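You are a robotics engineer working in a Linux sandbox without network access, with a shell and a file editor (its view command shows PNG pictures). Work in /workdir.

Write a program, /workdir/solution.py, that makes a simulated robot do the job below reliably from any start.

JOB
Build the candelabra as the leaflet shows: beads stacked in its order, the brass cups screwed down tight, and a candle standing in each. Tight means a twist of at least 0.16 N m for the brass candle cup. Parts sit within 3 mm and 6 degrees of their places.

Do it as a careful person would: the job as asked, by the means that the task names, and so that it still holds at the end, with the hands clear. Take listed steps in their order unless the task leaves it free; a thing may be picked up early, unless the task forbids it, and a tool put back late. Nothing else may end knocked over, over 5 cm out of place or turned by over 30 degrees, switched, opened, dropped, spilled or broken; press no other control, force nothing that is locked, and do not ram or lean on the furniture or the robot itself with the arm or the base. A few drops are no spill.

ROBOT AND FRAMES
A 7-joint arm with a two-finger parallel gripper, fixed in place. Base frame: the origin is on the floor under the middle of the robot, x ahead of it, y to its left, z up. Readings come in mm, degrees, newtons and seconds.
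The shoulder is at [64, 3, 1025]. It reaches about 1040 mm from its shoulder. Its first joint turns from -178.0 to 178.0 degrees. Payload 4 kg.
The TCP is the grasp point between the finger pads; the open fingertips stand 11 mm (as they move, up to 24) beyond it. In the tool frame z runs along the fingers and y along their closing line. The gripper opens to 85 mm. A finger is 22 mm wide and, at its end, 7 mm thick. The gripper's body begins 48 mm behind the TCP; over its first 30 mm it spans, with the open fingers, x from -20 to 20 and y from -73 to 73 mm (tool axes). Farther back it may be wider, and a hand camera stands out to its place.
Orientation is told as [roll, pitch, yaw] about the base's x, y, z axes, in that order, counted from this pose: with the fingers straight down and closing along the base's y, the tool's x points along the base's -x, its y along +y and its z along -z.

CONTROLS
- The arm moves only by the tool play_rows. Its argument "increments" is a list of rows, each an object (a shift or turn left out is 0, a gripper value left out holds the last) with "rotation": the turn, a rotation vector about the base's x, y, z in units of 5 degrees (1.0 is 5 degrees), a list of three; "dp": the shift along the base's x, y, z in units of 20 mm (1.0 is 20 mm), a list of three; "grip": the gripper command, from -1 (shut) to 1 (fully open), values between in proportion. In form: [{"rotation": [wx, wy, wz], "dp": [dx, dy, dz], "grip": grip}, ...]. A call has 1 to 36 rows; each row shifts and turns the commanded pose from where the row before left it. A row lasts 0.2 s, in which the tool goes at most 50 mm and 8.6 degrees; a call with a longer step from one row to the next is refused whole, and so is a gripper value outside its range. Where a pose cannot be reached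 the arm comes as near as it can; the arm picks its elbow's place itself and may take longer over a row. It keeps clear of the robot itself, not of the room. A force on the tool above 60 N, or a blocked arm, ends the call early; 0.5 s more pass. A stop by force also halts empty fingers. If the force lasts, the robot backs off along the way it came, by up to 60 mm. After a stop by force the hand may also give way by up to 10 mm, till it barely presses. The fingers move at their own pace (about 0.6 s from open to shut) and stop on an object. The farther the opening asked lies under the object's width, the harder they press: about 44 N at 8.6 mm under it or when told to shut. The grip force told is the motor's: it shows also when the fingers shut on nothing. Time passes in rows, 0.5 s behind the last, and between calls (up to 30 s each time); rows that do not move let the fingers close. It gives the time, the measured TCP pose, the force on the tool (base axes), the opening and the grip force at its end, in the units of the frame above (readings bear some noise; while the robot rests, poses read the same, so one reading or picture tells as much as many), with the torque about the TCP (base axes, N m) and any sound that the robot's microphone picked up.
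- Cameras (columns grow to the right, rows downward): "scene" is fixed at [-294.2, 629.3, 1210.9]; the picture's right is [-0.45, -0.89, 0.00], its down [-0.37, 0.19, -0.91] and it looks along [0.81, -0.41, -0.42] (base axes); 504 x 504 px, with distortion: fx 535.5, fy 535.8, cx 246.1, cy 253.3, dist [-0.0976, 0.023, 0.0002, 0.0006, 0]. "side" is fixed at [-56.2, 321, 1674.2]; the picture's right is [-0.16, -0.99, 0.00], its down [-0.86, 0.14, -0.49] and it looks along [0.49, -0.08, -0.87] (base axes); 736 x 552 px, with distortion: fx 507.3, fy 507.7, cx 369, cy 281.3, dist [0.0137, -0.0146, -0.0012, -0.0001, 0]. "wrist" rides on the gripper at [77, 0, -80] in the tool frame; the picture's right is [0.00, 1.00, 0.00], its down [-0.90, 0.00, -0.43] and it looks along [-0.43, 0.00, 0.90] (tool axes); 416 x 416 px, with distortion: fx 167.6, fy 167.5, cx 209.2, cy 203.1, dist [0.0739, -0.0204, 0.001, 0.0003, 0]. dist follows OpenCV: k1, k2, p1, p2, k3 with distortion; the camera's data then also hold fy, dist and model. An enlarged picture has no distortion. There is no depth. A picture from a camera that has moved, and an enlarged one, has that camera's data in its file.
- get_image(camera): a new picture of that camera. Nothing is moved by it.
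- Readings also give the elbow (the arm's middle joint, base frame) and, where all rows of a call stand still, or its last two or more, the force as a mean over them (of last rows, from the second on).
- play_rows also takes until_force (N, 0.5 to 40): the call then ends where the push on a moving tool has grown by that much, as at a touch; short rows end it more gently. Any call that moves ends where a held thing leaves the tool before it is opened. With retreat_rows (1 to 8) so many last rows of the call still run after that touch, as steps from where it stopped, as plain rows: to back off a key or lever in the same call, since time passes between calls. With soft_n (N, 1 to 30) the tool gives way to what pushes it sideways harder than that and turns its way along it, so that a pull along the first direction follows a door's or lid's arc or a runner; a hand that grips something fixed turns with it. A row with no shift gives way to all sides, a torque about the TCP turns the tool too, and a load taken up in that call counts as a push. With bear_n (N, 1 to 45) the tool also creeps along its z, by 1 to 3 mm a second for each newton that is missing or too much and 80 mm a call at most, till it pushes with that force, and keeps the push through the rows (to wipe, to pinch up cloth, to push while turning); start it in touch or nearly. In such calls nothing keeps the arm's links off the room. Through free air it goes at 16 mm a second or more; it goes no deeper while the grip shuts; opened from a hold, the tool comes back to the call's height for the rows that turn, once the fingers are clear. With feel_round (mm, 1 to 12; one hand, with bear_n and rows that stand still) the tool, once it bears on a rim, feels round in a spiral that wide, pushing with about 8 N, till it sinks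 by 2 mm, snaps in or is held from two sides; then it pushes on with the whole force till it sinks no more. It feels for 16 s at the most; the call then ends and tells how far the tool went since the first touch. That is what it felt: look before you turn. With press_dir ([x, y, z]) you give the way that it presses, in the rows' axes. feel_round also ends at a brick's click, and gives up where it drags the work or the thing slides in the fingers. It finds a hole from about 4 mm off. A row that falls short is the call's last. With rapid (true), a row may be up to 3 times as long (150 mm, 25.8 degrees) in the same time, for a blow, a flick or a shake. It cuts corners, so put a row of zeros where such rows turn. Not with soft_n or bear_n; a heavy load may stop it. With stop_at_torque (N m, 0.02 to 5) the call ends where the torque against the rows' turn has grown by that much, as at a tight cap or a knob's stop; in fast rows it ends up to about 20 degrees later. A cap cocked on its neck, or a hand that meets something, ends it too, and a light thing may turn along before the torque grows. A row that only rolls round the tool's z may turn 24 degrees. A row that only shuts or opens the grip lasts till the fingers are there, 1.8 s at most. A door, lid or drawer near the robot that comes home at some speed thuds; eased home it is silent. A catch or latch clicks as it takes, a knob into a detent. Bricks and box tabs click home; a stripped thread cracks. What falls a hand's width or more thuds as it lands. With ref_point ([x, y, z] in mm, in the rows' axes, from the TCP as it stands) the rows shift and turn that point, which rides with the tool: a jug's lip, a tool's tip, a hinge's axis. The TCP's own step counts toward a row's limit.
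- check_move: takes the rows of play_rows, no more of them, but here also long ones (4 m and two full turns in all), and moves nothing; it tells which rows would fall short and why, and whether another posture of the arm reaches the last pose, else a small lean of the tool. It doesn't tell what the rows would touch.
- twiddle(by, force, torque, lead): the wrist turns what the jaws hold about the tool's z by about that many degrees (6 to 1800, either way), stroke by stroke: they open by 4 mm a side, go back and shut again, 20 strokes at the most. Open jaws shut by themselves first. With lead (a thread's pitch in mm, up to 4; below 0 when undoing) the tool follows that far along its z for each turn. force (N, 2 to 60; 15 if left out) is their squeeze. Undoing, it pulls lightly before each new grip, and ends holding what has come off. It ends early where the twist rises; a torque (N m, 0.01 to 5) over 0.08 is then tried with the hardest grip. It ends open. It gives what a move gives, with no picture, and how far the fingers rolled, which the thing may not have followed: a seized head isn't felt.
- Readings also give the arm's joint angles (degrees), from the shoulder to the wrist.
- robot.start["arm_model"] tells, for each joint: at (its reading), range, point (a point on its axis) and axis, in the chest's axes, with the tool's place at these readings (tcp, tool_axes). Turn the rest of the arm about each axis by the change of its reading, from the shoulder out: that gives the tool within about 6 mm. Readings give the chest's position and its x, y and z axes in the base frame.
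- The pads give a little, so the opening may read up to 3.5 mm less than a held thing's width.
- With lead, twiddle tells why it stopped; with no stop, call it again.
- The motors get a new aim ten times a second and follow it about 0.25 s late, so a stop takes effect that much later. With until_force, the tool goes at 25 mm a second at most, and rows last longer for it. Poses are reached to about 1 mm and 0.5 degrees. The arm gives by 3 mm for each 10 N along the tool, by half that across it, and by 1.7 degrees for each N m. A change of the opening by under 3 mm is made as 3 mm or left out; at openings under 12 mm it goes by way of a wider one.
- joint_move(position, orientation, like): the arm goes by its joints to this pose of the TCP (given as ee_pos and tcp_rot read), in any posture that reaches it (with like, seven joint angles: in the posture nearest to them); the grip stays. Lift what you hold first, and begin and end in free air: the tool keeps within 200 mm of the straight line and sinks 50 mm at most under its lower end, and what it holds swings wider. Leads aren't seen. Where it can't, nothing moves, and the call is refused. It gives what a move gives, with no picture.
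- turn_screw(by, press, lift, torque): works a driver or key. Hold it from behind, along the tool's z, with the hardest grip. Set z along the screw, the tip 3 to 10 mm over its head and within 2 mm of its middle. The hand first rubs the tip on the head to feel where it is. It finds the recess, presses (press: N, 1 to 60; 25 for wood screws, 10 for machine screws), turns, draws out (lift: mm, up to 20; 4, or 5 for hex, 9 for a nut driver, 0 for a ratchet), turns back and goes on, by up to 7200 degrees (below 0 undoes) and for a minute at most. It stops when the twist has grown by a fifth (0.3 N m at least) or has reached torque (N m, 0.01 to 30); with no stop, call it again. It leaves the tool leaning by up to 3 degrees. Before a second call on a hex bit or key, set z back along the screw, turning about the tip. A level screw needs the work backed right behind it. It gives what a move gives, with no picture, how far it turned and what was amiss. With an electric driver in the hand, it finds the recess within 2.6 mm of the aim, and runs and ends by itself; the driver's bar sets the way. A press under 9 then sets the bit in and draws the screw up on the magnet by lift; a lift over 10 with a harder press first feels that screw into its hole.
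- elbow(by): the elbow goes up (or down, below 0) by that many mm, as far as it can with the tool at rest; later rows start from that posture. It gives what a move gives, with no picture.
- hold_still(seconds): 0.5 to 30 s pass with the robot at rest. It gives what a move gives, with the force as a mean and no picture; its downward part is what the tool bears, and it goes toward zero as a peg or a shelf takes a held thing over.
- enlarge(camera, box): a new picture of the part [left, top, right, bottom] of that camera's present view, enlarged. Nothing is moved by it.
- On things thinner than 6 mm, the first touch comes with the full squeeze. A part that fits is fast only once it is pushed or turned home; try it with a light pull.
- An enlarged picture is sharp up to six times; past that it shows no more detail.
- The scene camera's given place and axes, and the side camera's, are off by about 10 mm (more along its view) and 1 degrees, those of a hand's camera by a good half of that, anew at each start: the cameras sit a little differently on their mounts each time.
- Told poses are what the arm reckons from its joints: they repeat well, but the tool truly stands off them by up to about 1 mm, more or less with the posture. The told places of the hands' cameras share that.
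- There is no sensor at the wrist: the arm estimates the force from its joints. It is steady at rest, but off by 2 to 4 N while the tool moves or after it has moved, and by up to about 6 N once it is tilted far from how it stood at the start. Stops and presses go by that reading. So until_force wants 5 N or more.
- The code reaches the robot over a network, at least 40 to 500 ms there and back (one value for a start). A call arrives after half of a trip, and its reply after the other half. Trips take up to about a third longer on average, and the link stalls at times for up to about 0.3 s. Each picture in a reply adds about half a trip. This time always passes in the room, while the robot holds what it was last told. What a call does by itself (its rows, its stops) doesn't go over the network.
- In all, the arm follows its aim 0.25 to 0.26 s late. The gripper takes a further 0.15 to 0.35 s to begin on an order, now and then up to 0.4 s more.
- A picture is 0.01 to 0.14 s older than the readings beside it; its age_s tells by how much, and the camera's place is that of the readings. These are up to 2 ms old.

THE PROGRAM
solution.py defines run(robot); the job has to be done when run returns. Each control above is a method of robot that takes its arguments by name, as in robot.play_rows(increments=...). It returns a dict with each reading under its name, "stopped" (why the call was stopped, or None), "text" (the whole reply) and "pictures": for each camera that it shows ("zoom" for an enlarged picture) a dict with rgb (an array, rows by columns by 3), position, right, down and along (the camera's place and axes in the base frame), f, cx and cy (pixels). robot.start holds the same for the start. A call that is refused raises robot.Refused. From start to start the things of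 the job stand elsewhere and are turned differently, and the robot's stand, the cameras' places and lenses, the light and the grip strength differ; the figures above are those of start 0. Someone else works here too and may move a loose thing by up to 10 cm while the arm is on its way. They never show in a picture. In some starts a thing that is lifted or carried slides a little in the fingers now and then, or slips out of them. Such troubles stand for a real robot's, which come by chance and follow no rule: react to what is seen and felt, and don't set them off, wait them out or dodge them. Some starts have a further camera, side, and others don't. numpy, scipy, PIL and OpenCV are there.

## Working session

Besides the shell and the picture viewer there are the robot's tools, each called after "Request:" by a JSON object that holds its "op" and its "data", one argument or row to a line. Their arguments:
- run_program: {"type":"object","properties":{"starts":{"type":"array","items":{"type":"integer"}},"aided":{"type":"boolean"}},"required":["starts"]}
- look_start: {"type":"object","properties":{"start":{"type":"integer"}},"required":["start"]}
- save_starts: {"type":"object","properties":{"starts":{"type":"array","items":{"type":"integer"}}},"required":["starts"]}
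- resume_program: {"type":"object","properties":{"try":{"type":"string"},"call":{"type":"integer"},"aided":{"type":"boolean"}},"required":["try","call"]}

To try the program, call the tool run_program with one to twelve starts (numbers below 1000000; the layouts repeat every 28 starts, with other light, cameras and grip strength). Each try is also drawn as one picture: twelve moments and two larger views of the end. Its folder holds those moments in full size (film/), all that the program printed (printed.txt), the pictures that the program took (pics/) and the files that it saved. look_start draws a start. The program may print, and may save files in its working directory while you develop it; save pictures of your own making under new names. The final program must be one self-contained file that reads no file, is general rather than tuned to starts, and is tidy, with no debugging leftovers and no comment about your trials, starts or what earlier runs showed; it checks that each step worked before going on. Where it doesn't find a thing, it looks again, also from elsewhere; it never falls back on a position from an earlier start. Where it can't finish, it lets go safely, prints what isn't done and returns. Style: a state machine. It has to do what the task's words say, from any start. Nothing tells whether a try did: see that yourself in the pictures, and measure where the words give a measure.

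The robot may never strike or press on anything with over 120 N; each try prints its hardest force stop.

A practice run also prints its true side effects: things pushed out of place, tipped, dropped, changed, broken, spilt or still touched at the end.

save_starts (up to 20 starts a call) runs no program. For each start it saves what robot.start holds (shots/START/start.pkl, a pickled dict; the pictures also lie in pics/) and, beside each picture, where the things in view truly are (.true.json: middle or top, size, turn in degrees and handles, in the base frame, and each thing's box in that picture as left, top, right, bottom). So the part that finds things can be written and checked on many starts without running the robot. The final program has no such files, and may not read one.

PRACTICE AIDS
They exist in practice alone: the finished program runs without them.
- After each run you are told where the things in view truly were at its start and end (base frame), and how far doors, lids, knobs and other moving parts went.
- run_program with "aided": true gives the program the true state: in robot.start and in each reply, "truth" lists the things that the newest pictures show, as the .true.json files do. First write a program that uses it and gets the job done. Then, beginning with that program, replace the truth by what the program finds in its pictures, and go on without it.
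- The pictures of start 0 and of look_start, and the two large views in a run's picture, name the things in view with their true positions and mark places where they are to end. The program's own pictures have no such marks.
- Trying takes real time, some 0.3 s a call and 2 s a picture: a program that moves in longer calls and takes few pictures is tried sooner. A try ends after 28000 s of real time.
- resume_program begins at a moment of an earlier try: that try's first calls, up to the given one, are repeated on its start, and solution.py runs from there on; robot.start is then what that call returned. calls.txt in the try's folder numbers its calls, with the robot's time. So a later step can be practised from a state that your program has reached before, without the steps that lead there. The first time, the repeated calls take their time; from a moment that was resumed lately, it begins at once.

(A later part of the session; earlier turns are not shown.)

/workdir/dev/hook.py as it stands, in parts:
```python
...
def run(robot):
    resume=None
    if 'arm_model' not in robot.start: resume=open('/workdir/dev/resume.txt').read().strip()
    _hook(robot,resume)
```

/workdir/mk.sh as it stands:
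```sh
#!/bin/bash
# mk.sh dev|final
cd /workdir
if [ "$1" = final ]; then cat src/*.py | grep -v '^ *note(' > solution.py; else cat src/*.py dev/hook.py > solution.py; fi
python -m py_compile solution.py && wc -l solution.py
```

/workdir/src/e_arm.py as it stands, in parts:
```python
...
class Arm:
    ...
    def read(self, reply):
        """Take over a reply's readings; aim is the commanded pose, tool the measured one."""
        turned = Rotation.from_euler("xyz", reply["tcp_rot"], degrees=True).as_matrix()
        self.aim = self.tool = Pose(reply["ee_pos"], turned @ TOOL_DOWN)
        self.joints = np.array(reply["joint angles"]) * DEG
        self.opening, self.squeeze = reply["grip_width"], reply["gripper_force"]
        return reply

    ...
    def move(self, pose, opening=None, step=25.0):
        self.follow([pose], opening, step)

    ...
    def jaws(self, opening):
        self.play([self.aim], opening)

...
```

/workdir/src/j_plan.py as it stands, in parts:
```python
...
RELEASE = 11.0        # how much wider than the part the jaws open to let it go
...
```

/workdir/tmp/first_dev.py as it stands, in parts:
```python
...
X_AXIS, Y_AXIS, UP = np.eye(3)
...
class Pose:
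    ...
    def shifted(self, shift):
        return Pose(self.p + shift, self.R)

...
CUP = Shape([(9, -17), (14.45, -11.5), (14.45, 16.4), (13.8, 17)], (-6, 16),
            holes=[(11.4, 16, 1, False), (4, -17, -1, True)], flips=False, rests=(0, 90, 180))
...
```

```bash
cd /workdir; grep -n "^--- \(mount\|screw\|let_go cup\|check cup\|regrip\)" runs/021_start0/log.txt | head -20; ls runs/021_start0; sed -n 1,5p runs/021_start0/calls.txt; wc -l runs/021_start0/calls.txt; cat src/c_camera.py src/f_charts.py src/h_base.py
```

```text
661:--- mount cup on the short rod (call 325, t 620.5)
667:--- screw cup on the short rod (call 328, t 625.8)
718:--- let_go cup on the short rod (call 367, t 760.0)
722:--- check cup on the short rod (call 369, t 762.4)
755:--- let_go cup on the medium rod (call 385, t 798.0)
785:--- mount cup on the medium rod (call 400, t 822.9)
791:--- screw cup on the medium rod (call 403, t 828.5)
843:--- let_go cup on the medium rod (call 444, t 1005.9)
847:--- check cup on the medium rod (call 446, t 1008.2)
877:--- mount cup on the tall rod (call 460, t 1031.6)
883:--- screw cup on the tall rod (call 463, t 1036.4)
934:--- let_go cup on the tall rod (call 502, t 1180.7)
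938:--- check cup on the tall rod (call 504, t 1183.0)
calls.txt
film
film.png
log.txt
pics
printed.txt
s
solution.py
v
1 0.8 s play_rows
2 8.7 s joint_move
3 8.8 s get_image
4 11.7 s joint_move
5 11.9 s get_image
569 runs/021_start0/calls.txt

# ----------------------------------------------------------------------------- pictures

class View:
    """One picture with the camera's pose; mount is the correction of that pose."""

    def __init__(self, picture, mount=None, balance=(1, 1, 1)):
        self.rgb = picture["rgb"]
        axes = np.array([picture["right"], picture["down"], picture["along"]], float).T
        self.told = Pose(picture["position"], Rotation.from_matrix(axes).as_matrix())
        self.pose = self.told @ mount if mount else self.told
        self.K = np.array([[picture["f"], 0, picture["cx"]],
                           [0, picture.get("fy", picture["f"]), picture["cy"]], [0, 0, 1.0]])
        self.enlarged = "dist" not in picture
        if not self.enlarged:
            maps = cv2.initUndistortRectifyMap(self.K, np.asarray(picture["dist"], float), None, self.K,
                                               self.rgb.shape[1::-1], cv2.CV_32FC1)
            self.rgb = cv2.remap(self.rgb, *maps, cv2.INTER_CUBIC, borderMode=cv2.BORDER_REPLICATE)
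        self.focal, self.centre = np.diag(self.K)[:2], self.K[:2, 2]
        self.balance = np.float32(balance)
        self.tool = self.opening = self.subject = None
        self._layers = {}

    def project(self, points):
        local = self.pose.local(points)
        return local[..., :2] / np.maximum(local[..., 2:], 1e-3) * self.focal + self.centre

    def scale_at(self, point):
        """Pixels per mm at this point."""
        return self.focal[0] / max(self.pose.local(point)[2], 1.0)

    def rays(self, pixels):
        flat = (np.asarray(pixels, float) - self.centre) / self.focal
        return unit(np.concatenate([flat, np.ones_like(flat[..., :1])], -1) @ self.pose.R.T)

    def on_plane(self, pixels, point, normal=UP):
        rays = self.rays(pixels)
        return self.pose.p + rays * ((point - self.pose.p) @ normal / (rays @ normal))[..., None]

    def inside(self, pixels, margin=2):
        height, width = self.rgb.shape[:2]
        u, v = pixels[..., 0], pixels[..., 1]
        return (u > margin) & (u < width - 1 - margin) & (v > margin) & (v < height - 1 - margin)

    def sees(self, pixels):
        """Which of these pixels (rows by columns by 2) lie in the picture and beside the hand."""
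        return self.inside(pixels, 8) & (sample(self.hand_mask(), pixels) == 0)

    def hand_mask(self):
        """The pixels that the robot's own hand covers."""
        if "hand" not in self._layers:
            mask = np.zeros(self.rgb.shape[:2], np.uint8)
            for low, high in zip(*hand_boxes(self.opening)[:, :-3]):
                corners = self.tool.apply(box_corners(low - 1.5, high + 1.5))
                pixels = np.clip(self.project(corners), -8000, 8000).astype(np.int32)
                cv2.fillConvexPoly(mask, cv2.convexHull(pixels), 1)
            self._layers["hand"] = mask
        return self._layers["hand"]

    def smooth(self):
        """The white-balanced, lightly smoothed picture, from 0 to about 1."""
        if "smooth" not in self._layers:
            image = self.rgb.astype(np.float32) * (self.balance / 255)
            self._layers["smooth"] = cv2.GaussianBlur(image, (0, 0), 0.8)
        return self._layers["smooth"]

    def likeness(self, colour):
        """How well each pixel matches the named colour, from 0 to 1."""
        if colour not in self._layers:
            hue, saturation, value = cv2.split(cv2.cvtColor(self.smooth(), cv2.COLOR_RGB2HSV))
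            if COLOURS[colour] is None:
                match = ramp(saturation, 0.20, 0.12) * ramp(value, 0.35, 0.55)
            else:
                middle, spread, least, most = COLOURS[colour]
                match = (ramp(abs(wrap(hue - middle, 360)), 1.5 * spread, spread) * ramp(value, 0.08, 0.16)
                         * ramp(saturation, 0.7 * least, least) * ramp(saturation, 1.2 * most, most))
            self._layers[colour] = match.astype(np.float32)
        return self._layers[colour]

    def sample(self, image, points):
        """The image's values where these world points (rows by columns by 3) are seen."""
        return sample(image, self.project(points))


def sample(image, pixels):
    return cv2.remap(image, pixels.astype(np.float32), None, cv2.INTER_LINEAR)


# ----------------------------------------------------------------------------- charts of the table

class Chart:
    """A square grid in the xy plane of a pose, on which pictures are laid."""

    def __init__(self, pose, half, step):
        self.pose, self.half, self.step = pose, half, step
        ticks = np.arange(-half, half + step / 2, step)
        x, y = np.meshgrid(ticks, ticks)
        self.points = pose.apply(np.dstack([x, y, np.zeros_like(x)]))

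    def point(self, cells):
        flat = np.asarray(cells, float) * self.step - self.half
        return self.pose.apply(np.concatenate([flat, np.zeros_like(flat[..., :1])], -1))

    def blend(self, views, feature):
        """The mean of feature(view) over the views that see each cell, and their number."""
        total, count = 0.0, 0.0
        for view in views:
            pixels = view.project(self.points)
            seen = view.sees(pixels)
            total, count = total + seen * sample(feature(view), pixels), count + seen
        return np.float32(total / np.maximum(count, 1)), count

    def column(self, views, colour, heights):
        """How much of this colour stands over each cell, at these heights."""
        charts = [Chart(self.pose @ Pose(UP * height), self.half, self.step) for height in heights]
        return np.mean([chart.blend(views, lambda view: view.likeness(colour))[0] for chart in charts], 0)

    def spots(self, image, radius, allowed, least, count):
        """The points of the strongest blobs of about this radius, among the allowed cells."""
        sharp, blurred = (cv2.GaussianBlur(image, (0, 0), k * radius / self.step) for k in (0.7, 1.8))
        contrast = sharp - blurred
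        peaks = contrast == cv2.dilate(contrast, np.ones([int(30 / self.step) | 1] * 2))
        rows, columns = np.nonzero(peaks & allowed & (contrast > least))
        strongest = np.argsort(-contrast[rows, columns])[:count]
        return list(self.points[rows[strongest], columns[strongest]])

    def best_match(self, image, template, reach, yaws):
        """The pose and the response of template(along, across), a kernel, where it fits the image best."""
        x, y = np.meshgrid(*[np.arange(-int(reach / self.step), int(reach / self.step) + 1) * self.step] * 2)
        best = None
        for yaw in yaws:
            kernel = np.float32(template(x * np.cos(yaw) + y * np.sin(yaw), y * np.cos(yaw) - x * np.sin(yaw)))
            _, score, _, cell = cv2.minMaxLoc(cv2.filter2D(image, -1, kernel, borderType=cv2.BORDER_CONSTANT))
            if best is None or score > best[1]:
                best = Pose(self.point(cell), self.pose.R @ turn(UP * yaw)), score
        return best

    def best_rectangle(self, image, size, band, yaws, depth=1000.0):
        """The rectangle that, down to depth from its edge, stands out most from a band round it."""
        def template(along, across):
            beyond = np.maximum(abs(along) - size[0] / 2, abs(across) - size[1] / 2)
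            core, body, whole = (ramp(beyond - edge, self.step / 2, -self.step / 2) for edge in (-depth, 0, band))
            inner, outer = body - core, whole - body
            return inner / inner.sum() - outer / outer.sum()

        return self.best_match(image, template, norm(size) / 2 + 1.5 * band, yaws)

    def best_row(self, image, pitch, radius, yaws):
        """The row of three round spots that stands out most from rings round them."""
        def template(along, across):
            apart = np.min([np.hypot(along - k * pitch, across) for k in (-1, 0, 1)], 0)
            inner, outer = (np.exp(-0.5 * (apart / (k * radius)) ** 2) for k in (0.6, 1.5))
            return inner / inner.sum() - outer / outer.sum()

        return self.best_match(image, template, pitch + 4 * radius, yaws)


def white_balance(views):
    """The gains that make the bright, plain surfaces in these pictures grey."""
    pixels = np.concatenate([view.rgb[::4, ::4].reshape(-1, 3) for view in views]).astype(float)
    brightest = pixels.max(1)
    plain = (pixels.min(1) > 0.72 * brightest) & (brightest < 250) & (brightest > np.percentile(brightest, 65))
    white = np.median(pixels[plain], 0)
    return white.mean() / white


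def shade(view):
    """Each pixel's brightness as a share of the picture's white."""
    grey = view.smooth().mean(-1)
    return grey / np.percentile(grey[::4, ::4], 93)


def speckle(view):
    """High on the base's dark terrazzo."""
    grey = shade(view)
    mean = cv2.GaussianBlur(grey, (0, 0), 2.5)
    grain = cv2.GaussianBlur(norm(view.smooth() - cv2.GaussianBlur(view.smooth(), (0, 0), 1.5)), (0, 0), 1.5)
    return np.float32(ramp(grain / (mean + 0.05), 0.02, 0.08) * ramp(mean, 0.65, 0.5) * ramp(mean, 0.1, 0.2))


def matness(view):
    """High on the blue-grey mat."""
    grey, rgb = shade(view), view.smooth() + 0.01
    blueness = rgb[..., 2] / rgb[..., 0]
    return np.float32(ramp(grey, 0.88, 0.72) * ramp(grey, 0.18, 0.3) * ramp(blueness, 0.88, 1.0))


def paleness(view):
    """High on white things, and higher still on a dark bore or crease among white."""
    rgb, grey = view.smooth(), shade(view)
    plain = ramp(np.ptp(rgb, axis=-1) / rgb.max(), 0.14, 0.07)
    side = int(14 * view.scale_at(view.subject)) | 1
    filled = cv2.morphologyEx(grey, cv2.MORPH_CLOSE, np.ones((side, side)))
    return np.float32(plain * ramp(filled, 0.7, 0.9) * (1 + 12 * (filled - grey)))


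def colourfulness(view):
    rgb = view.smooth()
    chroma = rgb.max(-1) - rgb.min(-1)
    return cv2.GaussianBlur(chroma, (0, 0), 2) - cv2.GaussianBlur(chroma, (0, 0), 6)


def clutter_height(views, centre):
    """The height at which the coloured things in different pictures fall on each other."""
    def agreement(z):
        chart = Chart(Pose([centre[0], centre[1], z]), 1000, 10)
        layers = [chart.blend([view], features.get)[0] for view in views]
        return sum(np.sum(a * b) for a, b in itertools.combinations(layers, 2))

    features = {view: colourfulness(view) for view in views}
    return max(np.arange(centre[2] - 450, centre[2] - 100, 8), key=agreement)


# ----------------------------------------------------------------------------- the base and the camera's mount

ENOUGH_MATCHES = 15


def features(image, mask):
    """The places and descriptors of the SIFT features in an image that runs from 0 to 1."""
    sift = cv2.SIFT_create(contrastThreshold=0.03, enable_precise_upscale=True)
    keys, looks = sift.detectAndCompute(np.uint8(255 * np.clip(image, 0, 1)), np.uint8(mask))
    return np.array([key.pt for key in keys]).reshape(-1, 2), looks


def flat_matches(first, second, tolerance):
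    """The indices of those features of two images that match and lie on one plane."""
    none = np.zeros((2, 0), int)
    if min(len(first[0]), len(second[0])) < ENOUGH_MATCHES:
        return none
    pairs = np.array([(a.queryIdx, a.trainIdx) for a, b in cv2.BFMatcher().knnMatch(first[1], second[1], k=2)
                      if a.distance < 0.75 * b.distance], int).reshape(-1, 2)
    pairs = pairs[np.unique(pairs[:, 1], return_index=True)[1]]
    if len(pairs) < ENOUGH_MATCHES:
        return none
    _, agree = cv2.findHomography(first[0][pairs[:, 0]], second[0][pairs[:, 1]], cv2.RANSAC, tolerance)
    return pairs[agree.ravel() > 0].T if agree.sum() >= ENOUGH_MATCHES else none


def most_likely(misses, count):
    """The unknowns that keep themselves and misses(x) small, all in standard deviations; outliers count little."""
    return least_squares(lambda x: np.r_[2 * np.arcsinh(misses(x) / 2), x], np.zeros(count)).x


def laid_on(chart, view):
    """The view's brightness laid on the chart, and which cells it sees."""
    pixels = view.project(chart.points)
    grey = view.rgb.mean(-1, dtype=np.float32)
    return sample(grey / np.percentile(grey, 99), pixels), view.sees(pixels)


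def flecks(view, base, margin):
    """The features on and round the base's top: their cells, descriptors and pixels in the view."""
    chart = Chart(base, BASE_SIZE[0] / 2 + margin, 0.6)
    image, seen = laid_on(chart, view)
    cells, looks = features(image, seen & on_base(base.local(chart.points), margin))
    return cells, looks, view.project(chart.point(cells))


def calibrate(views, base, ruler=None):
    """Find the camera's mount and the plane of the base's top, which make its flecks fall on each other.

    ruler holds the feet of the outer rods as the views now place them; their true distance is known.
    Each view may stand a little off its told pose; the views are left at their best poses.
    """
    found = [flecks(view, base, 25.0) for view in views]
    anchor = max(found, key=lambda own: sum(flat_matches(own, other, 1.2).size for other in found if other is not own))
    pixels = np.full((len(views), len(anchor[0]), 2), np.nan)
    for row, own in zip(pixels, found):
        mine, theirs = flat_matches(own, anchor, 1.2)
        row[theirs] = own[2][mine]
    pixels = pixels[:, np.isfinite(pixels[..., 0]).sum(0) >= 3]
    if ruler is not None:
        pixels = np.concatenate([[view.project(ruler) for view in views], pixels], 1)
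    seen = np.isfinite(pixels[..., 0])
    if (seen.sum(1) >= 25).sum() < 4:
        raise Trouble("the base's pattern isn't seen well enough")
    scale = np.r_[[8.0] * 3, [0.02] * 3, 20, 0.2, 0.2, ([0.4] * 3 + [0.06 * DEG] * 3) * len(views)]

    def arrange(x):
        x = x * scale
        mount = Pose().nudged(x[:6])
        for view, error in zip(views, x[9:].reshape(-1, 6)):
            view.pose = (view.told @ mount).nudged(error)
        return mount, base.nudged(np.r_[0, 0, x[6:9], 0])

    def misses(x):
        top = arrange(x)[1]
        points = np.nanmean([view.on_plane(own, top.p, top.axis) for view, own in zip(views, pixels)], 0)
        stretch = 0.0 if ruler is None else norm(points[0] - points[1]) - (RODS["medium"][0] - RODS["short"][0])
        return np.r_[([view.project(points) for view in views] - pixels)[seen].ravel() / 0.25, stretch / 0.1]

    return arrange(most_likely(misses, len(scale)))


def fit_base(views, top):
    """The pose of the base in the plane of top, from its bare rods."""
    chart = Chart(top, 180, 1.0)
    rough, _ = chart.best_row(chart.column(views, "brass", (30, 45, 60, 70)), RODS["medium"][0], 4.0,
                              np.arange(-15, 15.1, 0.75) * DEG)
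    guesses = [rough @ Pose(R=turn(UP * yaw)) for yaw in (0, np.pi)]
    fit = best_fit(ROD_SET, "brass", guesses, views, lambda guess: stiffness(guess, 50, 0.05, 0.02 * DEG, 1), reach=3.0)
    if fit.support < 0.4:
        raise Trouble("the rods aren't seen")
    return fit.pose


def outer_feet(views, base):
    """Where the two outer rods stand on the base, each measured by itself."""
    prior = stiffness(base, 50, 0.01, 1e-5, 1e-5)
    return np.array([refine(Solid(piece), "brass", base, views, (1.5, 1, 1, 0.8), prior).pose.apply([place, 0, 0])
                     for piece, (place, _) in zip(ROD_SET.pieces, RODS.values()) if place])


class Pattern:
    """The flecks on the base's top, by which one picture tells where the base is."""

    def __init__(self, views, base):
        chart = Chart(base, BASE_SIZE[0] / 2, 0.6)
        layers = np.ma.array([np.ma.array(image, mask=~seen) for image, seen in (laid_on(chart, v) for v in views)])
        self.flecks = features(np.ma.median(layers, 0).filled(0), on_base(base.local(chart.points), -2))
        self.points, self.base = base.local(chart.point(self.flecks[0])), base

    def locate(self, views, base, margin, slack):
        """The base's pose, sought within margin of this one; slack is how far it may have risen, in mm."""
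        sights = []
        for view in views:
            own = flecks(view, base, margin)
            mine, theirs = flat_matches(own, self.flecks, 1.5)
            if len(mine):
                sights.append((view, own[2][mine], self.points[theirs]))
        if not sights:
            return None
        scale = np.array([100, 100, slack, slack / 500, slack / 500, 1])

        def misses(x):
            pose = base.nudged(x * scale)
            return np.concatenate([(view.project(pose.apply(points)) - pixels).ravel() / 0.5
                                   for view, pixels, points in sights])

        return base.nudged(most_likely(misses, 6) * scale)
```

```bash
cd /workdir; sed -n 655,726p runs/021_start0/log.txt | cut -c1-330; sed -n 360,372p runs/021_start0/calls.txt
```

```text
#323 play_rows 24 t=620.5 p=[518.1, 376.7, 908.0] r=[-0.2, -0.1, -44.5] F=[1.4, 0.8, 0.8] M=[-0.12, 0.43, 0.08] w=28.8 g=42.8 q=[27, 48, -27, 64, 21, 73, 83]  
#324 picture carry cup
  . held 43.0 0.69 [ 0.17  0.09  0.05  0.11  0.09 -0.  ] 43.58 0.69 [ 0.25  0.09 -0.01  0.1   0.16 -0.  ]
#325 picture carry cup
  . base [ 0.59 -0.04  0.32 -0.    0.    0.03]
    cpu 1.0
--- mount cup on the short rod (call 325, t 620.5)
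#326 play_rows 2 t=622.3 p=[518.0, 377.2, 891.9] r=[-0.2, -0.1, -44.5] F=[1.5, 0.6, 0.3] M=[-0.1, 0.3, 0.09] w=28.8 g=43.5 q=[27, 49, -27, 65, 21, 71, 83]  
#327 play_rows 1 t=623.1 p=[517.2, 376.3, 892.3] r=[-0.1, -0.5, -44.0] F=[1.4, 0.6, 0.2] M=[-0.12, 0.37, 0.11] w=28.8 g=43.5 q=[27, 49, -27, 66, 22, 70, 83]  
#328 play_rows 9 t=625.8 p=[517.5, 376.0, 885.9] r=[0.1, -0.6, -44.0] F=[1.0, 0.5, 2.2] M=[0.07, 0.19, 0.14] w=28.8 g=42.6 q=[27, 49, -27, 66, 22, 69, 83] {'stopped': 'stopped in row 9: the force on the tool changed by as much as was aske'} {'until_force': 6.0}
  . entered 1.99
    cpu 0.0
--- screw cup on the short rod (call 328, t 625.8)
#329 play_rows 1 t=626.6 p=[517.5, 376.0, 885.9] r=[0.1, -0.5, -43.9] F=[0.8, 0.6, 2.0] M=[0.07, 0.15, 0.18] w=28.8 g=42.7 q=[27, 49, -27, 66, 22, 70, 83] {'mean force': [0.98, 0.4, 2.17]} 
#330 play_rows 29 t=633.1 p=[517.2, 378.5, 885.4] r=[0.3, 0.1, 90.5] F=[-2.3, -0.2, -0.8] M=[0.07, 0.06, 0.18] w=28.8 g=43.0 q=[52, 48, 26, 67, -20, 70, -116]  {'stop_at_torque': 0.24}
  . twist 225.0 225.0 225.0
#331 play_rows 1 t=634.3 p=[518.2, 378.1, 885.6] r=[0.3, 0.1, 90.5] F=[1.1, 0.2, -0.3] M=[0.02, 0.14, 0.12] w=39.9 g=0.1 q=[52, 48, 26, 67, -20, 70, -116] {'mean force': [-0.41, 0.01, -0.36]} 
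#332 play_rows 29 t=640.8 p=[517.5, 376.4, 885.1] r=[0.0, 0.1, -44.0] F=[0.7, -0.5, 0.0] M=[0.08, 0.27, 0.22] w=39.9 g=0.1 q=[26, 49, -28, 66, 22, 70, 82]  
#333 play_rows 1 t=642.2 p=[517.8, 376.1, 885.3] r=[-0.1, 0.2, -44.2] F=[0.5, -0.7, -0.2] M=[0.02, 0.27, 0.17] w=28.8 g=44.0 q=[26, 49, -28, 66, 22, 70, 82] {'mean force': [0.68, -0.49, -0.22]} 
#334 play_rows 29 t=648.7 p=[517.0, 378.2, 884.8] r=[0.2, 0.2, 90.4] F=[0.3, 1.0, 0.9] M=[-0.02, 0.34, 0.13] w=28.8 g=43.9 q=[52, 48, 27, 67, -21, 70, -116]  {'stop_at_torque': 0.24}
  . twist 225.0 225.0 450.0
#335 play_rows 1 t=649.9 p=[517.3, 378.1, 885.1] r=[0.2, 0.2, 90.4] F=[1.7, 0.7, 0.8] M=[-0.04, 0.43, 0.12] w=39.9 g=0.0 q=[52, 48, 27, 67, -21, 70, -116] {'mean force': [1.1, 0.81, 0.85]} 
#336 play_rows 29 t=656.4 p=[518.3, 376.4, 884.6] r=[0.0, -0.1, -44.3] F=[1.0, 0.9, 0.2] M=[-0.05, 0.38, 0.17] w=39.9 g=0.2 q=[26, 49, -28, 66, 22, 70, 82]  
#337 play_rows 1 t=657.8 p=[517.6, 376.2, 884.6] r=[-0.1, -0.1, -44.4] F=[0.9, 0.1, 0.9] M=[0.02, 0.37, 0.17] w=28.8 g=44.0 q=[26, 49, -28, 66, 22, 70, 82] {'mean force': [0.88, 0.3, 0.78]} 
#338 play_rows 29 t=664.3 p=[516.9, 378.3, 883.9] r=[0.2, 0.0, 90.7] F=[1.8, 0.8, -0.2] M=[-0.06, 0.26, 0.03] w=28.8 g=43.9 q=[52, 48, 25, 67, -20, 70, -116]  {'stop_at_torque': 0.24}
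  . twist 225.0 225.0 675.0
#339 play_rows 1 t=665.5 p=[516.9, 378.3, 883.8] r=[0.2, 0.0, 90.7] F=[1.2, 0.2, -0.1] M=[0.03, 0.22, 0.04] w=39.9 g=0.1 q=[52, 48, 25, 67, -20, 70, -116] {'mean force': [1.48, 0.45, -0.09]} 
#340 play_rows 29 t=672.0 p=[517.9, 375.6, 884.2] r=[0.0, -0.2, -44.1] F=[0.9, 0.6, 0.3] M=[-0.14, 0.26, 0.11] w=39.9 g=0.0 q=[27, 49, -27, 66, 22, 69, 83]  
#341 play_rows 1 t=673.2 p=[518.0, 375.7, 884.2] r=[0.0, -0.2, -44.1] F=[1.1, 0.6, 0.1] M=[-0.18, 0.25, 0.1] w=28.8 g=43.6 q=[27, 49, -27, 66, 22, 69, 83] {'mean force': [0.95, 0.77, 0.14]} 
#342 play_rows 29 t=680.1 p=[517.1, 378.7, 883.8] r=[0.2, -0.1, 90.6] F=[-1.9, 0.0, 1.4] M=[-0.05, 0.03, 0.16] w=28.8 g=44.1 q=[52, 48, 26, 67, -20, 70, -116]  {'stop_at_torque': 0.24}
  . twist 225.0 225.0 900.0
#343 play_rows 1 t=681.2 p=[518.3, 378.2, 883.8] r=[0.2, -0.1, 90.5] F=[0.9, -0.7, 1.0] M=[0.1, 0.17, 0.07] w=39.9 g=0.0 q=[52, 48, 26, 67, -20, 70, -116] {'mean force': [0.01, -0.48, 1.05]} 
#344 play_rows 29 t=687.6 p=[516.9, 376.1, 883.8] r=[0.0, -0.1, -43.9] F=[2.1, 0.3, 0.4] M=[-0.06, 0.4, 0.06] w=39.9 g=0.1 q=[26, 49, -28, 66, 23, 70, 82]  
#345 play_rows 1 t=688.9 p=[517.2, 376.5, 884.1] r=[0.1, -0.1, -44.0] F=[3.3, 1.2, 0.4] M=[-0.01, 0.37, 0.04] w=28.8 g=44.5 q=[26, 49, -28, 66, 23, 69, 82] {'mean force': [2.7, 1.07, 0.43]} 
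#346 play_rows 29 t=697.4 p=[517.3, 377.5, 883.6] r=[0.2, 0.0, 90.5] F=[1.4, -0.1, 3.8] M=[0.04, 0.41, 0.02] w=28.8 g=44.1 q=[52, 48, 26, 67, -21, 70, -116]  {'stop_at_torque': 0.24}
  . twist 225.0 225.0 1125.0
#347 play_rows 1 t=698.4 p=[516.8, 377.5, 882.4] r=[0.2, 0.1, 90.5] F=[1.4, 0.5, 0.6] M=[0.05, 0.28, 0.12] w=39.9 g=0.1 q=[52, 48, 26, 68, -21, 69, -116] {'mean force': [1.24, 0.48, 1.76]} 
#348 play_rows 29 t=705.0 p=[518.0, 376.7, 882.6] r=[-0.3, -0.3, -43.9] F=[0.4, -0.8, 0.5] M=[0.13, 0.22, 0.06] w=39.9 g=0.2 q=[27, 50, -28, 66, 22, 70, 82]  
#349 play_rows 1 t=706.2 p=[517.7, 376.5, 882.5] r=[-0.3, -0.2, -44.4] F=[-0.1, -1.3, 0.8] M=[0.05, 0.23, 0.07] w=28.8 g=43.9 q=[27, 50, -28, 66, 22, 70, 82] {'mean force': [0.04, -0.86, 0.87]} 
#350 play_rows 29 t=713.5 p=[517.1, 378.0, 882.0] r=[0.0, -0.1, 90.9] F=[-1.6, -0.5, 0.3] M=[0.17, -0.11, 0.11] w=28.8 g=43.9 q=[52, 48, 25, 68, -20, 69, -116]  {'stop_at_torque': 0.24}
  . twist 225.0 225.0 1350.0
#351 play_rows 1 t=714.7 p=[517.1, 377.9, 882.0] r=[0.0, -0.1, 90.4] F=[-0.2, -1.3, 0.6] M=[0.23, -0.01, 0.08] w=39.9 g=0.1 q=[52, 48, 25, 68, -20, 69, -116] {'mean force': [-0.32, -1.12, 0.27]} 
#352 play_rows 29 t=721.2 p=[517.5, 376.3, 881.3] r=[0.2, -0.1, -44.2] F=[0.5, 0.1, -0.6] M=[-0.05, 0.24, 0.14] w=39.9 g=0.0 q=[26, 49, -28, 67, 22, 69, 82]  
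#353 play_rows 1 t=722.7 p=[517.3, 376.3, 881.4] r=[0.1, 0.0, -44.3] F=[0.4, -0.4, -0.5] M=[-0.03, 0.28, 0.12] w=28.8 g=44.1 q=[26, 49, -28, 67, 22, 69, 82] {'mean force': [0.55, -0.08, -0.55]} 
#354 play_rows 5 t=724.4 p=[517.0, 376.1, 881.6] r=[0.1, -0.1, -76.8] F=[1.2, -0.3, -0.2] M=[0.03, 0.4, 0.26] w=28.8 g=43.9 q=[30, 48, -20, 67, 16, 68, 54]  {'stop_at_torque': 0.24}
  . twist 32.4 32.4 1382.4
#355 play_rows 1 t=725.6 p=[517.1, 376.1, 881.7] r=[0.1, 0.0, -76.7] F=[1.0, -0.2, -0.2] M=[-0.06, 0.24, 0.22] w=39.9 g=0.1 q=[30, 48, -20, 67, 16, 68, 54] {'mean force': [1.08, -0.15, -0.34]} 
#356 play_rows 5 t=727.3 p=[518.3, 375.8, 881.4] r=[0.1, -0.2, -44.2] F=[0.1, -0.6, -1.0] M=[0.15, 0.13, 0.1] w=39.9 g=0.0 q=[26, 49, -28, 66, 22, 69, 82]  
#357 play_rows 1 t=728.5 p=[518.1, 375.8, 881.7] r=[0.0, -0.2, -44.2] F=[0.1, -0.8, -0.9] M=[0.18, 0.16, 0.09] w=28.8 g=44.0 q=[26, 49, -28, 66, 22, 69, 82] {'mean force': [0.09, -0.68, -1.1]} 
#358 play_rows 36 t=731.7 p=[517.8, 375.5, 881.6] r=[0.0, -0.3, -60.7] F=[1.3, -1.4, 0.2] M=[0.09, 0.35, 0.23] w=28.8 g=43.8 q=[28, 49, -24, 66, 19, 68, 68] {'stopped': 'stopped in row 9: the torque grew by the amount asked; the commanded p'} {'stop_at_torque': 0.24}
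  . twist 225.0 16.41 1398.81
#359 play_rows 1 t=732.9 p=[517.8, 375.5, 881.6] r=[0.0, -0.3, -60.7] F=[1.7, -0.6, -0.1] M=[0.05, 0.41, 0.25] w=39.9 g=0.1 q=[28, 49, -24, 67, 19, 68, 68] {'mean force': [1.51, -0.7, 0.0]} 
#360 play_rows 3 t=734.2 p=[518.2, 375.6, 880.9] r=[0.1, -0.2, -44.2] F=[0.3, -0.1, 1.2] M=[0.03, 0.22, 0.14] w=39.9 g=0.1 q=[26, 49, -28, 67, 22, 69, 82]  
#361 play_rows 1 t=735.6 p=[517.2, 376.5, 881.0] r=[0.1, -0.2, -44.2] F=[1.3, 0.6, 1.5] M=[-0.02, 0.2, 0.06] w=28.8 g=44.2 q=[27, 49, -28, 67, 22, 69, 82] {'mean force': [0.79, 0.41, 1.34]} 
#362 play_rows 36 t=746.3 p=[516.9, 376.3, 880.9] r=[0.1, -0.3, -80.0] F=[-2.0, 1.3, 1.5] M=[-0.22, 0.16, 0.18] w=28.8 g=44.1 q=[30, 48, -19, 67, 16, 68, 50]  {'stop_at_torque': 0.24}
#363 play_rows 36 t=753.9 p=[516.8, 376.3, 880.9] r=[0.1, -0.2, -101.7] F=[-0.9, 1.7, 1.1] M=[-0.06, 0.37, -0.07] w=28.8 g=43.9 q=[33, 47, -14, 67, 11, 67, 32] {'stopped': 'stopped in row 23: the torque grew by the amount asked; the commanded '} {'stop_at_torque': 0.24}
  . twist 225.0 57.41 1456.22
#364 play_rows 1 t=755.2 p=[516.9, 376.3, 880.9] r=[0.1, -0.2, -101.6] F=[0.9, 0.6, 1.0] M=[-0.13, 0.28, -0.01] w=39.9 g=0.1 q=[33, 47, -14, 67, 11, 67, 32] {'mean force': [0.53, 1.04, 1.07]} 
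#365 play_rows 8 t=757.4 p=[517.6, 376.0, 880.6] r=[0.0, -0.3, -43.8] F=[0.7, 0.0, 0.6] M=[-0.05, 0.24, 0.15] w=39.9 g=0.0 q=[26, 49, -28, 67, 23, 69, 82]  
#366 play_rows 1 t=758.7 p=[517.8, 376.3, 880.6] r=[0.1, -0.3, -43.8] F=[0.5, -0.2, 1.1] M=[-0.16, 0.24, 0.16] w=28.3 g=43.7 q=[26, 49, -28, 67, 22, 69, 82] {'mean force': [0.79, 0.24, 0.91]} 
#367 play_rows 36 t=760.0 p=[517.7, 376.3, 880.6] r=[0.1, -0.3, -45.4] F=[0.9, 1.2, 1.1] M=[-0.16, 0.1, 0.12] w=28.3 g=44.2 q=[27, 49, -27, 67, 22, 69, 81] {'stopped': 'stopped in row 3: the torque grew by the amount asked; the commanded p'} {'stop_at_torque': 0.24}
  . twist 225.0 1.11 1457.33
    cpu 0.3
--- let_go cup on the short rod (call 367, t 760.0)
#368 play_rows 1 t=761.2 p=[517.8, 376.3, 880.6] r=[0.1, -0.3, -45.3] F=[0.9, 0.1, 0.8] M=[-0.03, 0.21, 0.17] w=39.9 g=0.1 q=[27, 49, -27, 67, 22, 69, 81] {'mean force': [0.79, 0.09, 0.78]} 
#369 play_rows 2 t=762.4 p=[517.7, 376.6, 928.8] r=[0.1, -0.2, -45.3] F=[0.8, 0.4, 0.1] M=[-0.01, 0.23, 0.08] w=39.9 g=0.1 q=[27, 47, -28, 62, 21, 75, 82]  
    cpu 0.0
--- check cup on the short rod (call 369, t 762.4)
#370 picture check cup
  . seated 0.51 [-0.03 -0.03  0.33  0.07 -0.09 -0.  ]
    cpu 0.0
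--- choose cup on the short rod (call 370, t 762.4)
360 734.2 s play_rows
361 735.6 s play_rows
362 746.3 s play_rows
363 753.9 s play_rows
364 755.2 s play_rows
365 757.4 s play_rows
366 758.7 s play_rows
367 760.0 s play_rows
368 761.2 s play_rows
369 762.4 s play_rows
370 762.5 s enlarge
371 765.5 s play_rows
372 765.6 s enlarge
```

```bash
cd /workdir; ls runs/021_start0/s | sed -n '95,112p'; echo /workdir/runs/021_start0/s/0367_let_go.pkl > dev/resume.txt
cat > dev/extra.py <<'EOF'
def experiment(job, spy):
    arm = job.arm
    def rest(label):
        ms = []
        for k in range(4):
            r = spy.hold_still(seconds=0.5); ms.append(r['moment'][2])
        print(label, 'yaw', r['tcp_rot'][2], 'Mz', ms, 'w', r['grip_width'], {k: v for k, v in r.items() if 'sound' in k or 'hear' in k})
        return r
    r = rest('start')
    print(r['text'][:1500])
    start = arm.aim
    for rep in range(2):
        arm.jaws(CUP.width + RELEASE); rest('open')
        arm.jaws(0.0); rest('shut')
        seat = job.placing.seat
        for k in range(8 if rep == 0 else 14):
            step = 0.5 if rep == 0 else 1.5
            rows = [{"dp": [0, 0, 0], "rotation": [0, 0, -step / 5]}]
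            r = arm.read(spy.play_rows(increments=rows))
            if 'sound' in r['text'] or 'crack' in r['text']: print(r['text'][:800])
            rest(f'  +{step * (k + 1)} first {r["moment"][2]}')
    arm.jaws(CUP.width + RELEASE); rest('open')
    arm.move(arm.aim.shifted(UP * 50))
    job.run = lambda: None
experiment(job, spy)
EOF
./mk.sh dev
```

```text
0312_choose.pkl
0312_look.pkl
0316_pick.pkl
0322_carry.pkl
0325_mount.pkl
0328_screw.pkl
0367_let_go.pkl
0369_check.pkl
0370_choose.pkl
0370_look.pkl
0374_pick.pkl
0380_carry.pkl
0383_set_down.pkl
0385_let_go.pkl
0387_look.pkl
0387_recover.pkl
0391_pick.pkl
0397_carry.pkl
2044 solution.py
```

Request:
{"op": "resume_program", "data": {
  "try": "021_start0",
  "call": 367,
  "aided": true
}}

```text
start 0: the program crashed; ended at 760 s after 0 calls; force stops 0; side effects: cb cup2 is still touched; picture: runs/022_start0/film.png
truly, at the start (base frame, mm): candelabra base middle [589.0, 308.0, 827.0], turned -44.0 degrees; teal cone bead middle [831.0, -5.0, 761.0], turned 44.0 degrees; yellow ball bead middle [711.0, 127.0, 763.0], turned -119.0 degrees; red disc bead middle [331.0, 238.0, 757.0], turned 126.0 degrees; purple hexagon bead middle [466.0, 203.0, 759.0], turned 43.0 degrees; pink ball bead middle [448.0, 107.0, 763.0], turned 27.0 degrees; green cube bead middle [623.0, -89.0, 758.0], turned -35.0 degrees; orange disc bead middle [483.0, 517.0, 757.0], turned 65.0 degrees; blue ball bead middle [548.0, 248.0, 763.0], turned -45.0 degrees; red cone bead middle [757.0, 21.0, 761.0], turned -162.0 degrees; yellow cube bead middle [423.0, 553.0, 762.0], turned 94.0 degrees; blue disc bead middle [732.0, 289.0, 757.0], turned 176.0 degrees; white hexagon bead middle [193.0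, 497.0, 755.0], turned 150.0 degrees; candle middle [516.0, 156.0, 805.0], turned -44.0 degrees; candle middle [555.0, 117.0, 805.0], turned -44.0 degrees; candle middle [594.0, 79.0, 805.0], turned -44.0 degrees
truly, at the end (base frame, mm): candelabra base middle [589.0, 308.0, 827.0], turned -44.0 degrees; teal cone bead middle [517.0, 378.0, 793.0], turned 94.0 degrees; yellow ball bead middle [517.0, 378.0, 819.0], turned -73.0 degrees; red disc bead middle [517.0, 378.0, 841.0], turned -50.0 degrees; purple hexagon bead middle [589.0, 308.0, 791.0], turned 75.0 degrees; pink ball bead middle [588.0, 308.0, 815.0], turned 76.0 degrees; green cube bead middle [588.0, 308.0, 842.0], turned 136.0 degrees; orange disc bead middle [589.0, 309.0, 863.0], turned 47.0 degrees; blue ball bead middle [588.0, 309.0, 885.0], turned -63.0 degrees; red cone bead middle [661.0, 238.0, 793.0], turned -123.0 degrees; yellow cube bead middle [661.0, 238.0, 818.0], turned 46.0 degrees; blue disc bead middle [661.0, 238.0, 839.0], turned -156.0 degrees; white hexagon bead middle [660.0, 239.0, 857.0], turned 76.0 degrees; candle middle [516.0, 156.0, 805.0], turned -44.0 degrees; candle middle [555.0, 117.0, 805.0], turned -44.0 degrees; candle middle [595.0, 79.0, 805.0], turned -44.0 degrees
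Traceback (most recent call last):
  File "solution.py", line 2044, in run
    _hook(robot,resume)
    ~~~~~^^^^^^^^^^^^^^
  File "solution.py", line 2019, in _hook
    else: job,name=Job(spy),None
                   ~~~^^^^^
  File "solution.py", line 1524, in __init__
    self.arm, self.world, self.steps = Arm(robot), World(), leaflet_steps()
                                       ~~~^^^^^^^
  File "solution.py", line 521, in __init__
    self.lens = start["pictures"]["wrist"]
                ~~~~~~~~~~~~~~~~~^^^^^^^^^
KeyError: 'wrist'
```

```bash
cd /workdir; sed -i "s/if 'arm_model' not in robot.start: resume/if robot.start.get('t',0)>0.3 or 'wrist' not in robot.start.get('pictures',{}): resume/" dev/hook.py; ./mk.sh dev
```

```text
2044 solution.py
```

Request:
{"op": "resume_program", "data": {
  "try": "021_start0",
  "call": 367,
  "aided": true
}}

```text
start 0: the program ran to its end; ended at 916 s after 140 calls; force stops 0; side effects: none; picture: runs/023_start0/film.png
truly, at the start (base frame, mm): candelabra base middle [589.0, 308.0, 827.0], turned -44.0 degrees; teal cone bead middle [831.0, -5.0, 761.0], turned 44.0 degrees; yellow ball bead middle [711.0, 127.0, 763.0], turned -119.0 degrees; red disc bead middle [331.0, 238.0, 757.0], turned 126.0 degrees; purple hexagon bead middle [466.0, 203.0, 759.0], turned 43.0 degrees; pink ball bead middle [448.0, 107.0, 763.0], turned 27.0 degrees; green cube bead middle [623.0, -89.0, 758.0], turned -35.0 degrees; orange disc bead middle [483.0, 517.0, 757.0], turned 65.0 degrees; blue ball bead middle [548.0, 248.0, 763.0], turned -45.0 degrees; red cone bead middle [757.0, 21.0, 761.0], turned -162.0 degrees; yellow cube bead middle [423.0, 553.0, 762.0], turned 94.0 degrees;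 blue disc bead middle [732.0, 289.0, 757.0], turned 176.0 degrees; white hexagon bead middle [193.0, 497.0, 755.0], turned 150.0 degrees; candle middle [516.0, 156.0, 805.0], turned -44.0 degrees; candle middle [555.0, 117.0, 805.0], turned -44.0 degrees; candle middle [594.0, 79.0, 805.0], turned -44.0 degrees
truly, at the end (base frame, mm): candelabra base middle [589.0, 308.0, 827.0], turned -44.0 degrees; teal cone bead middle [517.0, 378.0, 793.0], turned 94.0 degrees; yellow ball bead middle [517.0, 378.0, 819.0], turned -73.0 degrees; red disc bead middle [517.0, 378.0, 841.0], turned -51.0 degrees; purple hexagon bead middle [589.0, 308.0, 791.0], turned 74.0 degrees; pink ball bead middle [588.0, 308.0, 815.0], turned 76.0 degrees; green cube bead middle [588.0, 308.0, 842.0], turned 136.0 degrees; orange disc bead middle [589.0, 309.0, 863.0], turned 47.0 degrees; blue ball bead middle [588.0, 309.0, 885.0], turned -63.0 degrees; red cone bead middle [660.0, 238.0, 793.0], turned -123.0 degrees; yellow cube bead middle [660.0, 238.0, 818.0], turned 46.0 degrees; blue disc bead middle [660.0, 238.0, 839.0], turned -156.0 degrees; white hexagon bead middle [660.0, 238.0, 857.0], turned 76.0 degrees; candle middle [516.0, 156.0, 805.0], turned -44.0 degrees; candle middle [555.0, 117.0, 805.0], turned -44.0 degrees; candle middle [595.0, 79.0, 805.0], turned -44.0 degrees
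start yaw -45.0 Mz [0.14, 0.22, 0.28, 0.23] w 28.3 {}
t: 764.7
ee_pos: [517.7, 376.1, 880.6]
tcp_rot: [0.1, -0.3, -45.0]
ft_force: [1.1, 0.6, 0.9]
mean force: [0.91, 0.17, 1.18]
moment: [-0.22, 0.19, 0.23]
grip_width: 28.3
gripper_force: 44.0
joint angles: [26.6, 49.4, -27.4, 66.6, 22.3, 68.9, 81.3]
elbow: [347.0, 136.9, 1301.1]
chest position: [0.2, -0.0, 1024.9]
chest axes: [[1.0, 0.0, 0.0], [0.0, 1.0, 0.0], [0.0, 0.0, 1.0]]
open yaw -45.0 Mz [0.2, 0.22, 0.21, 0.21] w 39.9 {}
shut yaw -45.0 Mz [0.14, 0.32, 0.28, 0.2] w 28.3 {}
  +0.5 first 0.45 yaw -45.4 Mz [0.43, 0.18, 0.38, 0.19] w 28.3 {}
  +1.0 first 0.31 yaw -45.9 Mz [0.44, 0.24, 0.34, 0.36] w 28.3 {}
  +1.5 first 0.37 yaw -46.5 Mz [0.51, 0.23, 0.43, 0.21] w 28.3 {}
  +2.0 first 0.38 yaw -46.9 Mz [0.43, 0.34, 0.19, 0.19] w 28.3 {}
  +2.5 first 0.51 yaw -47.3 Mz [0.27, 0.44, 0.29, 0.16] w 28.3 {}
  +3.0 first 0.52 yaw -47.9 Mz [0.34, 0.39, 0.32, 0.21] w 28.3 {}
  +3.5 first 0.38 yaw -48.3 Mz [0.4, 0.21, 0.21, 0.32] w 28.3 {}
  +4.0 first 0.46 yaw -48.9 Mz [0.32, 0.42, 0.21, 0.19] w 28.3 {}
open yaw -48.9 Mz [0.19, 0.19, 0.18, 0.19] w 39.9 {}
shut yaw -48.9 Mz [0.32, 0.14, 0.14, 0.12] w 28.3 {}
  +1.5 first 0.52 yaw -50.3 Mz [0.38, 0.28, 0.32, 0.22] w 28.3 {}
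  +3.0 first 0.59 yaw -51.8 Mz [0.34, 0.34, 0.36, 0.32] w 28.3 {}
  +4.5 first 0.58 yaw -53.2 Mz [0.54, 0.23, 0.2, 0.22] w 28.3 {}
  +6.0 first 0.63 yaw -55.0 Mz [0.46, 0.48, 0.49, 0.34] w 28.3 {}
  +7.5 first 0.55 yaw -56.3 Mz [0.27, 0.36, 0.28, 0.07] w 28.3 {}
  +9.0 first 0.5 yaw -57.6 Mz [0.37, 0.18, 0.16, 0.09] w 28.3 {}
  +10.5 first 0.54 yaw -59.5 Mz [0.25, 0.14, 0.16, 0.4] w 28.3 {}
  +12.0 first 0.57 yaw -60.8 Mz [0.41, 0.42, 0.35, 0.31] w 28.3 {}
  +13.5 first 0.62 yaw -62.2 Mz [0.49, 0.5, 0.33, 0.16] w 28.3 {}
  +15.0 first 0.75 yaw -63.7 Mz [0.35, 0.52, 0.27, 0.1] w 28.3 {}
  +16.5 first 0.68 yaw -65.3 Mz [0.38, 0.28, 0.33, 0.05] w 28.3 {}
  +18.0 first 0.75 yaw -66.8 Mz [0.57, 0.61, 0.24, 0.05] w 28.3 {}
  +19.5 first 0.71 yaw -68.0 Mz [0.26, 0.21, 0.41, 0.56] w 28.3 {}
  +21.0 first 0.81 yaw -69.7 Mz [0.56, 0.25, 0.13, 0.07] w 28.3 {}
open yaw -69.7 Mz [0.08, 0.08, 0.09, 0.08] w 39.9 {}
t 916.2 calls 507 cpu 1
```

```bash
cd /workdir; cat > dev/extra.py <<'EOF'
def experiment(job, spy):
    arm = job.arm
    known = set(spy.start)
    def show(label, r):
        print(label, 'yaw', r['tcp_rot'][2], 'Mz', r['moment'][2], 'w', r['grip_width'], 'g', r['gripper_force'], {k: str(v)[:80] for k, v in r.items() if k not in known and k not in ('mean force',) and v})
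    arm.jaws(CUP.width + RELEASE); show('open', spy.last)
    arm.jaws(0.0)
    for k in range(16):
        rows = [{"dp": [0, 0, 0], "rotation": [0, 0, -3 / 5]}]
        show(f'+{3 * (k + 1)}', arm.read(spy.play_rows(increments=rows)))
    arm.jaws(CUP.width + RELEASE); show('open', spy.last)
    arm.jaws(0.0)
    for k in range(4):
        rows = [{"dp": [0, 0, 0], "rotation": [0, 0, -8 / 5]}] * 4
        show(f'+{32 * (k + 1)}', arm.read(spy.play_rows(increments=rows)))
    arm.jaws(CUP.width + RELEASE); show('open', spy.last)
    arm.move(arm.aim.shifted(UP * 50))
    job.run = lambda: None
experiment(job, spy)
EOF
```

```text
(no output)
```

Request:
{"op": "resume_program", "data": {
  "try": "021_start0",
  "call": 367,
  "aided": true
}}

```text
start 0: the program ran to its end; ended at 788 s after 26 calls; force stops 0; side effects: none; picture: runs/024_start0/film.png
truly, at the start (base frame, mm): candelabra base middle [589.0, 308.0, 827.0], turned -44.0 degrees; teal cone bead middle [831.0, -5.0, 761.0], turned 44.0 degrees; yellow ball bead middle [711.0, 127.0, 763.0], turned -119.0 degrees; red disc bead middle [331.0, 238.0, 757.0], turned 126.0 degrees; purple hexagon bead middle [466.0, 203.0, 759.0], turned 43.0 degrees; pink ball bead middle [448.0, 107.0, 763.0], turned 27.0 degrees; green cube bead middle [623.0, -89.0, 758.0], turned -35.0 degrees; orange disc bead middle [483.0, 517.0, 757.0], turned 65.0 degrees; blue ball bead middle [548.0, 248.0, 763.0], turned -45.0 degrees; red cone bead middle [757.0, 21.0, 761.0], turned -162.0 degrees; yellow cube bead middle [423.0, 553.0, 762.0], turned 94.0 degrees; blue disc bead middle [732.0, 289.0, 757.0], turned 176.0 degrees; white hexagon bead middle [193.0, 497.0, 755.0],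 turned 150.0 degrees; candle middle [516.0, 156.0, 805.0], turned -44.0 degrees; candle middle [555.0, 117.0, 805.0], turned -44.0 degrees; candle middle [594.0, 79.0, 805.0], turned -44.0 degrees
truly, at the end (base frame, mm): candelabra base middle [589.0, 308.0, 827.0], turned -44.0 degrees; teal cone bead middle [517.0, 378.0, 793.0], turned 94.0 degrees; yellow ball bead middle [518.0, 378.0, 819.0], turned -73.0 degrees; red disc bead middle [517.0, 378.0, 841.0], turned -50.0 degrees; purple hexagon bead middle [589.0, 308.0, 791.0], turned 75.0 degrees; pink ball bead middle [588.0, 308.0, 815.0], turned 76.0 degrees; green cube bead middle [588.0, 308.0, 842.0], turned 136.0 degrees; orange disc bead middle [589.0, 309.0, 863.0], turned 47.0 degrees; blue ball bead middle [588.0, 309.0, 885.0], turned -63.0 degrees; red cone bead middle [661.0, 238.0, 793.0], turned -123.0 degrees; yellow cube bead middle [661.0, 238.0, 818.0], turned 46.0 degrees; blue disc bead middle [661.0, 238.0, 839.0], turned -156.0 degrees; white hexagon bead middle [660.0, 239.0, 857.0], turned 76.0 degrees; candle middle [516.0, 156.0, 805.0], turned -44.0 degrees; candle middle [555.0, 117.0, 805.0], turned -44.0 degrees; candle middle [595.0, 79.0, 805.0], turned -44.0 degrees
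open yaw -45.3 Mz 0.17 w 39.9 g 0.1 {}
+3 yaw -47.5 Mz 0.38 w 28.3 g 43.4 {}
+6 yaw -50.6 Mz 0.44 w 28.3 g 43.6 {}
+9 yaw -53.2 Mz 0.6 w 28.3 g 44.0 {}
+12 yaw -56.4 Mz 0.61 w 28.3 g 43.6 {}
+15 yaw -59.2 Mz 0.52 w 28.3 g 43.2 {}
+18 yaw -62.0 Mz 0.53 w 28.3 g 43.2 {}
+21 yaw -64.9 Mz 0.7 w 28.3 g 43.4 {}
+24 yaw -67.7 Mz 0.85 w 28.3 g 43.5 {}
+27 yaw -70.5 Mz 0.96 w 28.3 g 43.7 {}
+30 yaw -73.5 Mz 1.02 w 28.8 g 43.9 {}
+33 yaw -76.9 Mz 0.86 w 28.8 g 43.5 {}
+36 yaw -79.8 Mz 0.8 w 28.8 g 43.7 {}
+39 yaw -83.2 Mz 0.64 w 28.8 g 44.6 {}
+42 yaw -86.1 Mz 0.56 w 28.8 g 44.1 {}
+45 yaw -89.5 Mz 0.31 w 28.8 g 43.7 {}
+48 yaw -92.3 Mz 0.44 w 28.3 g 43.8 {}
open yaw -92.3 Mz 0.17 w 39.9 g 0.0 {}
+32 yaw -124.0 Mz 0.67 w 28.8 g 43.3 {}
+64 yaw -156.4 Mz 0.53 w 28.8 g 43.6 {}
+96 yaw 172.1 Mz 0.74 w 28.8 g 43.3 {}
+128 yaw 139.4 Mz 0.58 w 28.8 g 44.0 {}
open yaw 138.9 Mz 0.1 w 39.9 g 0.1 {}
t 788.1 calls 393 cpu 1
```

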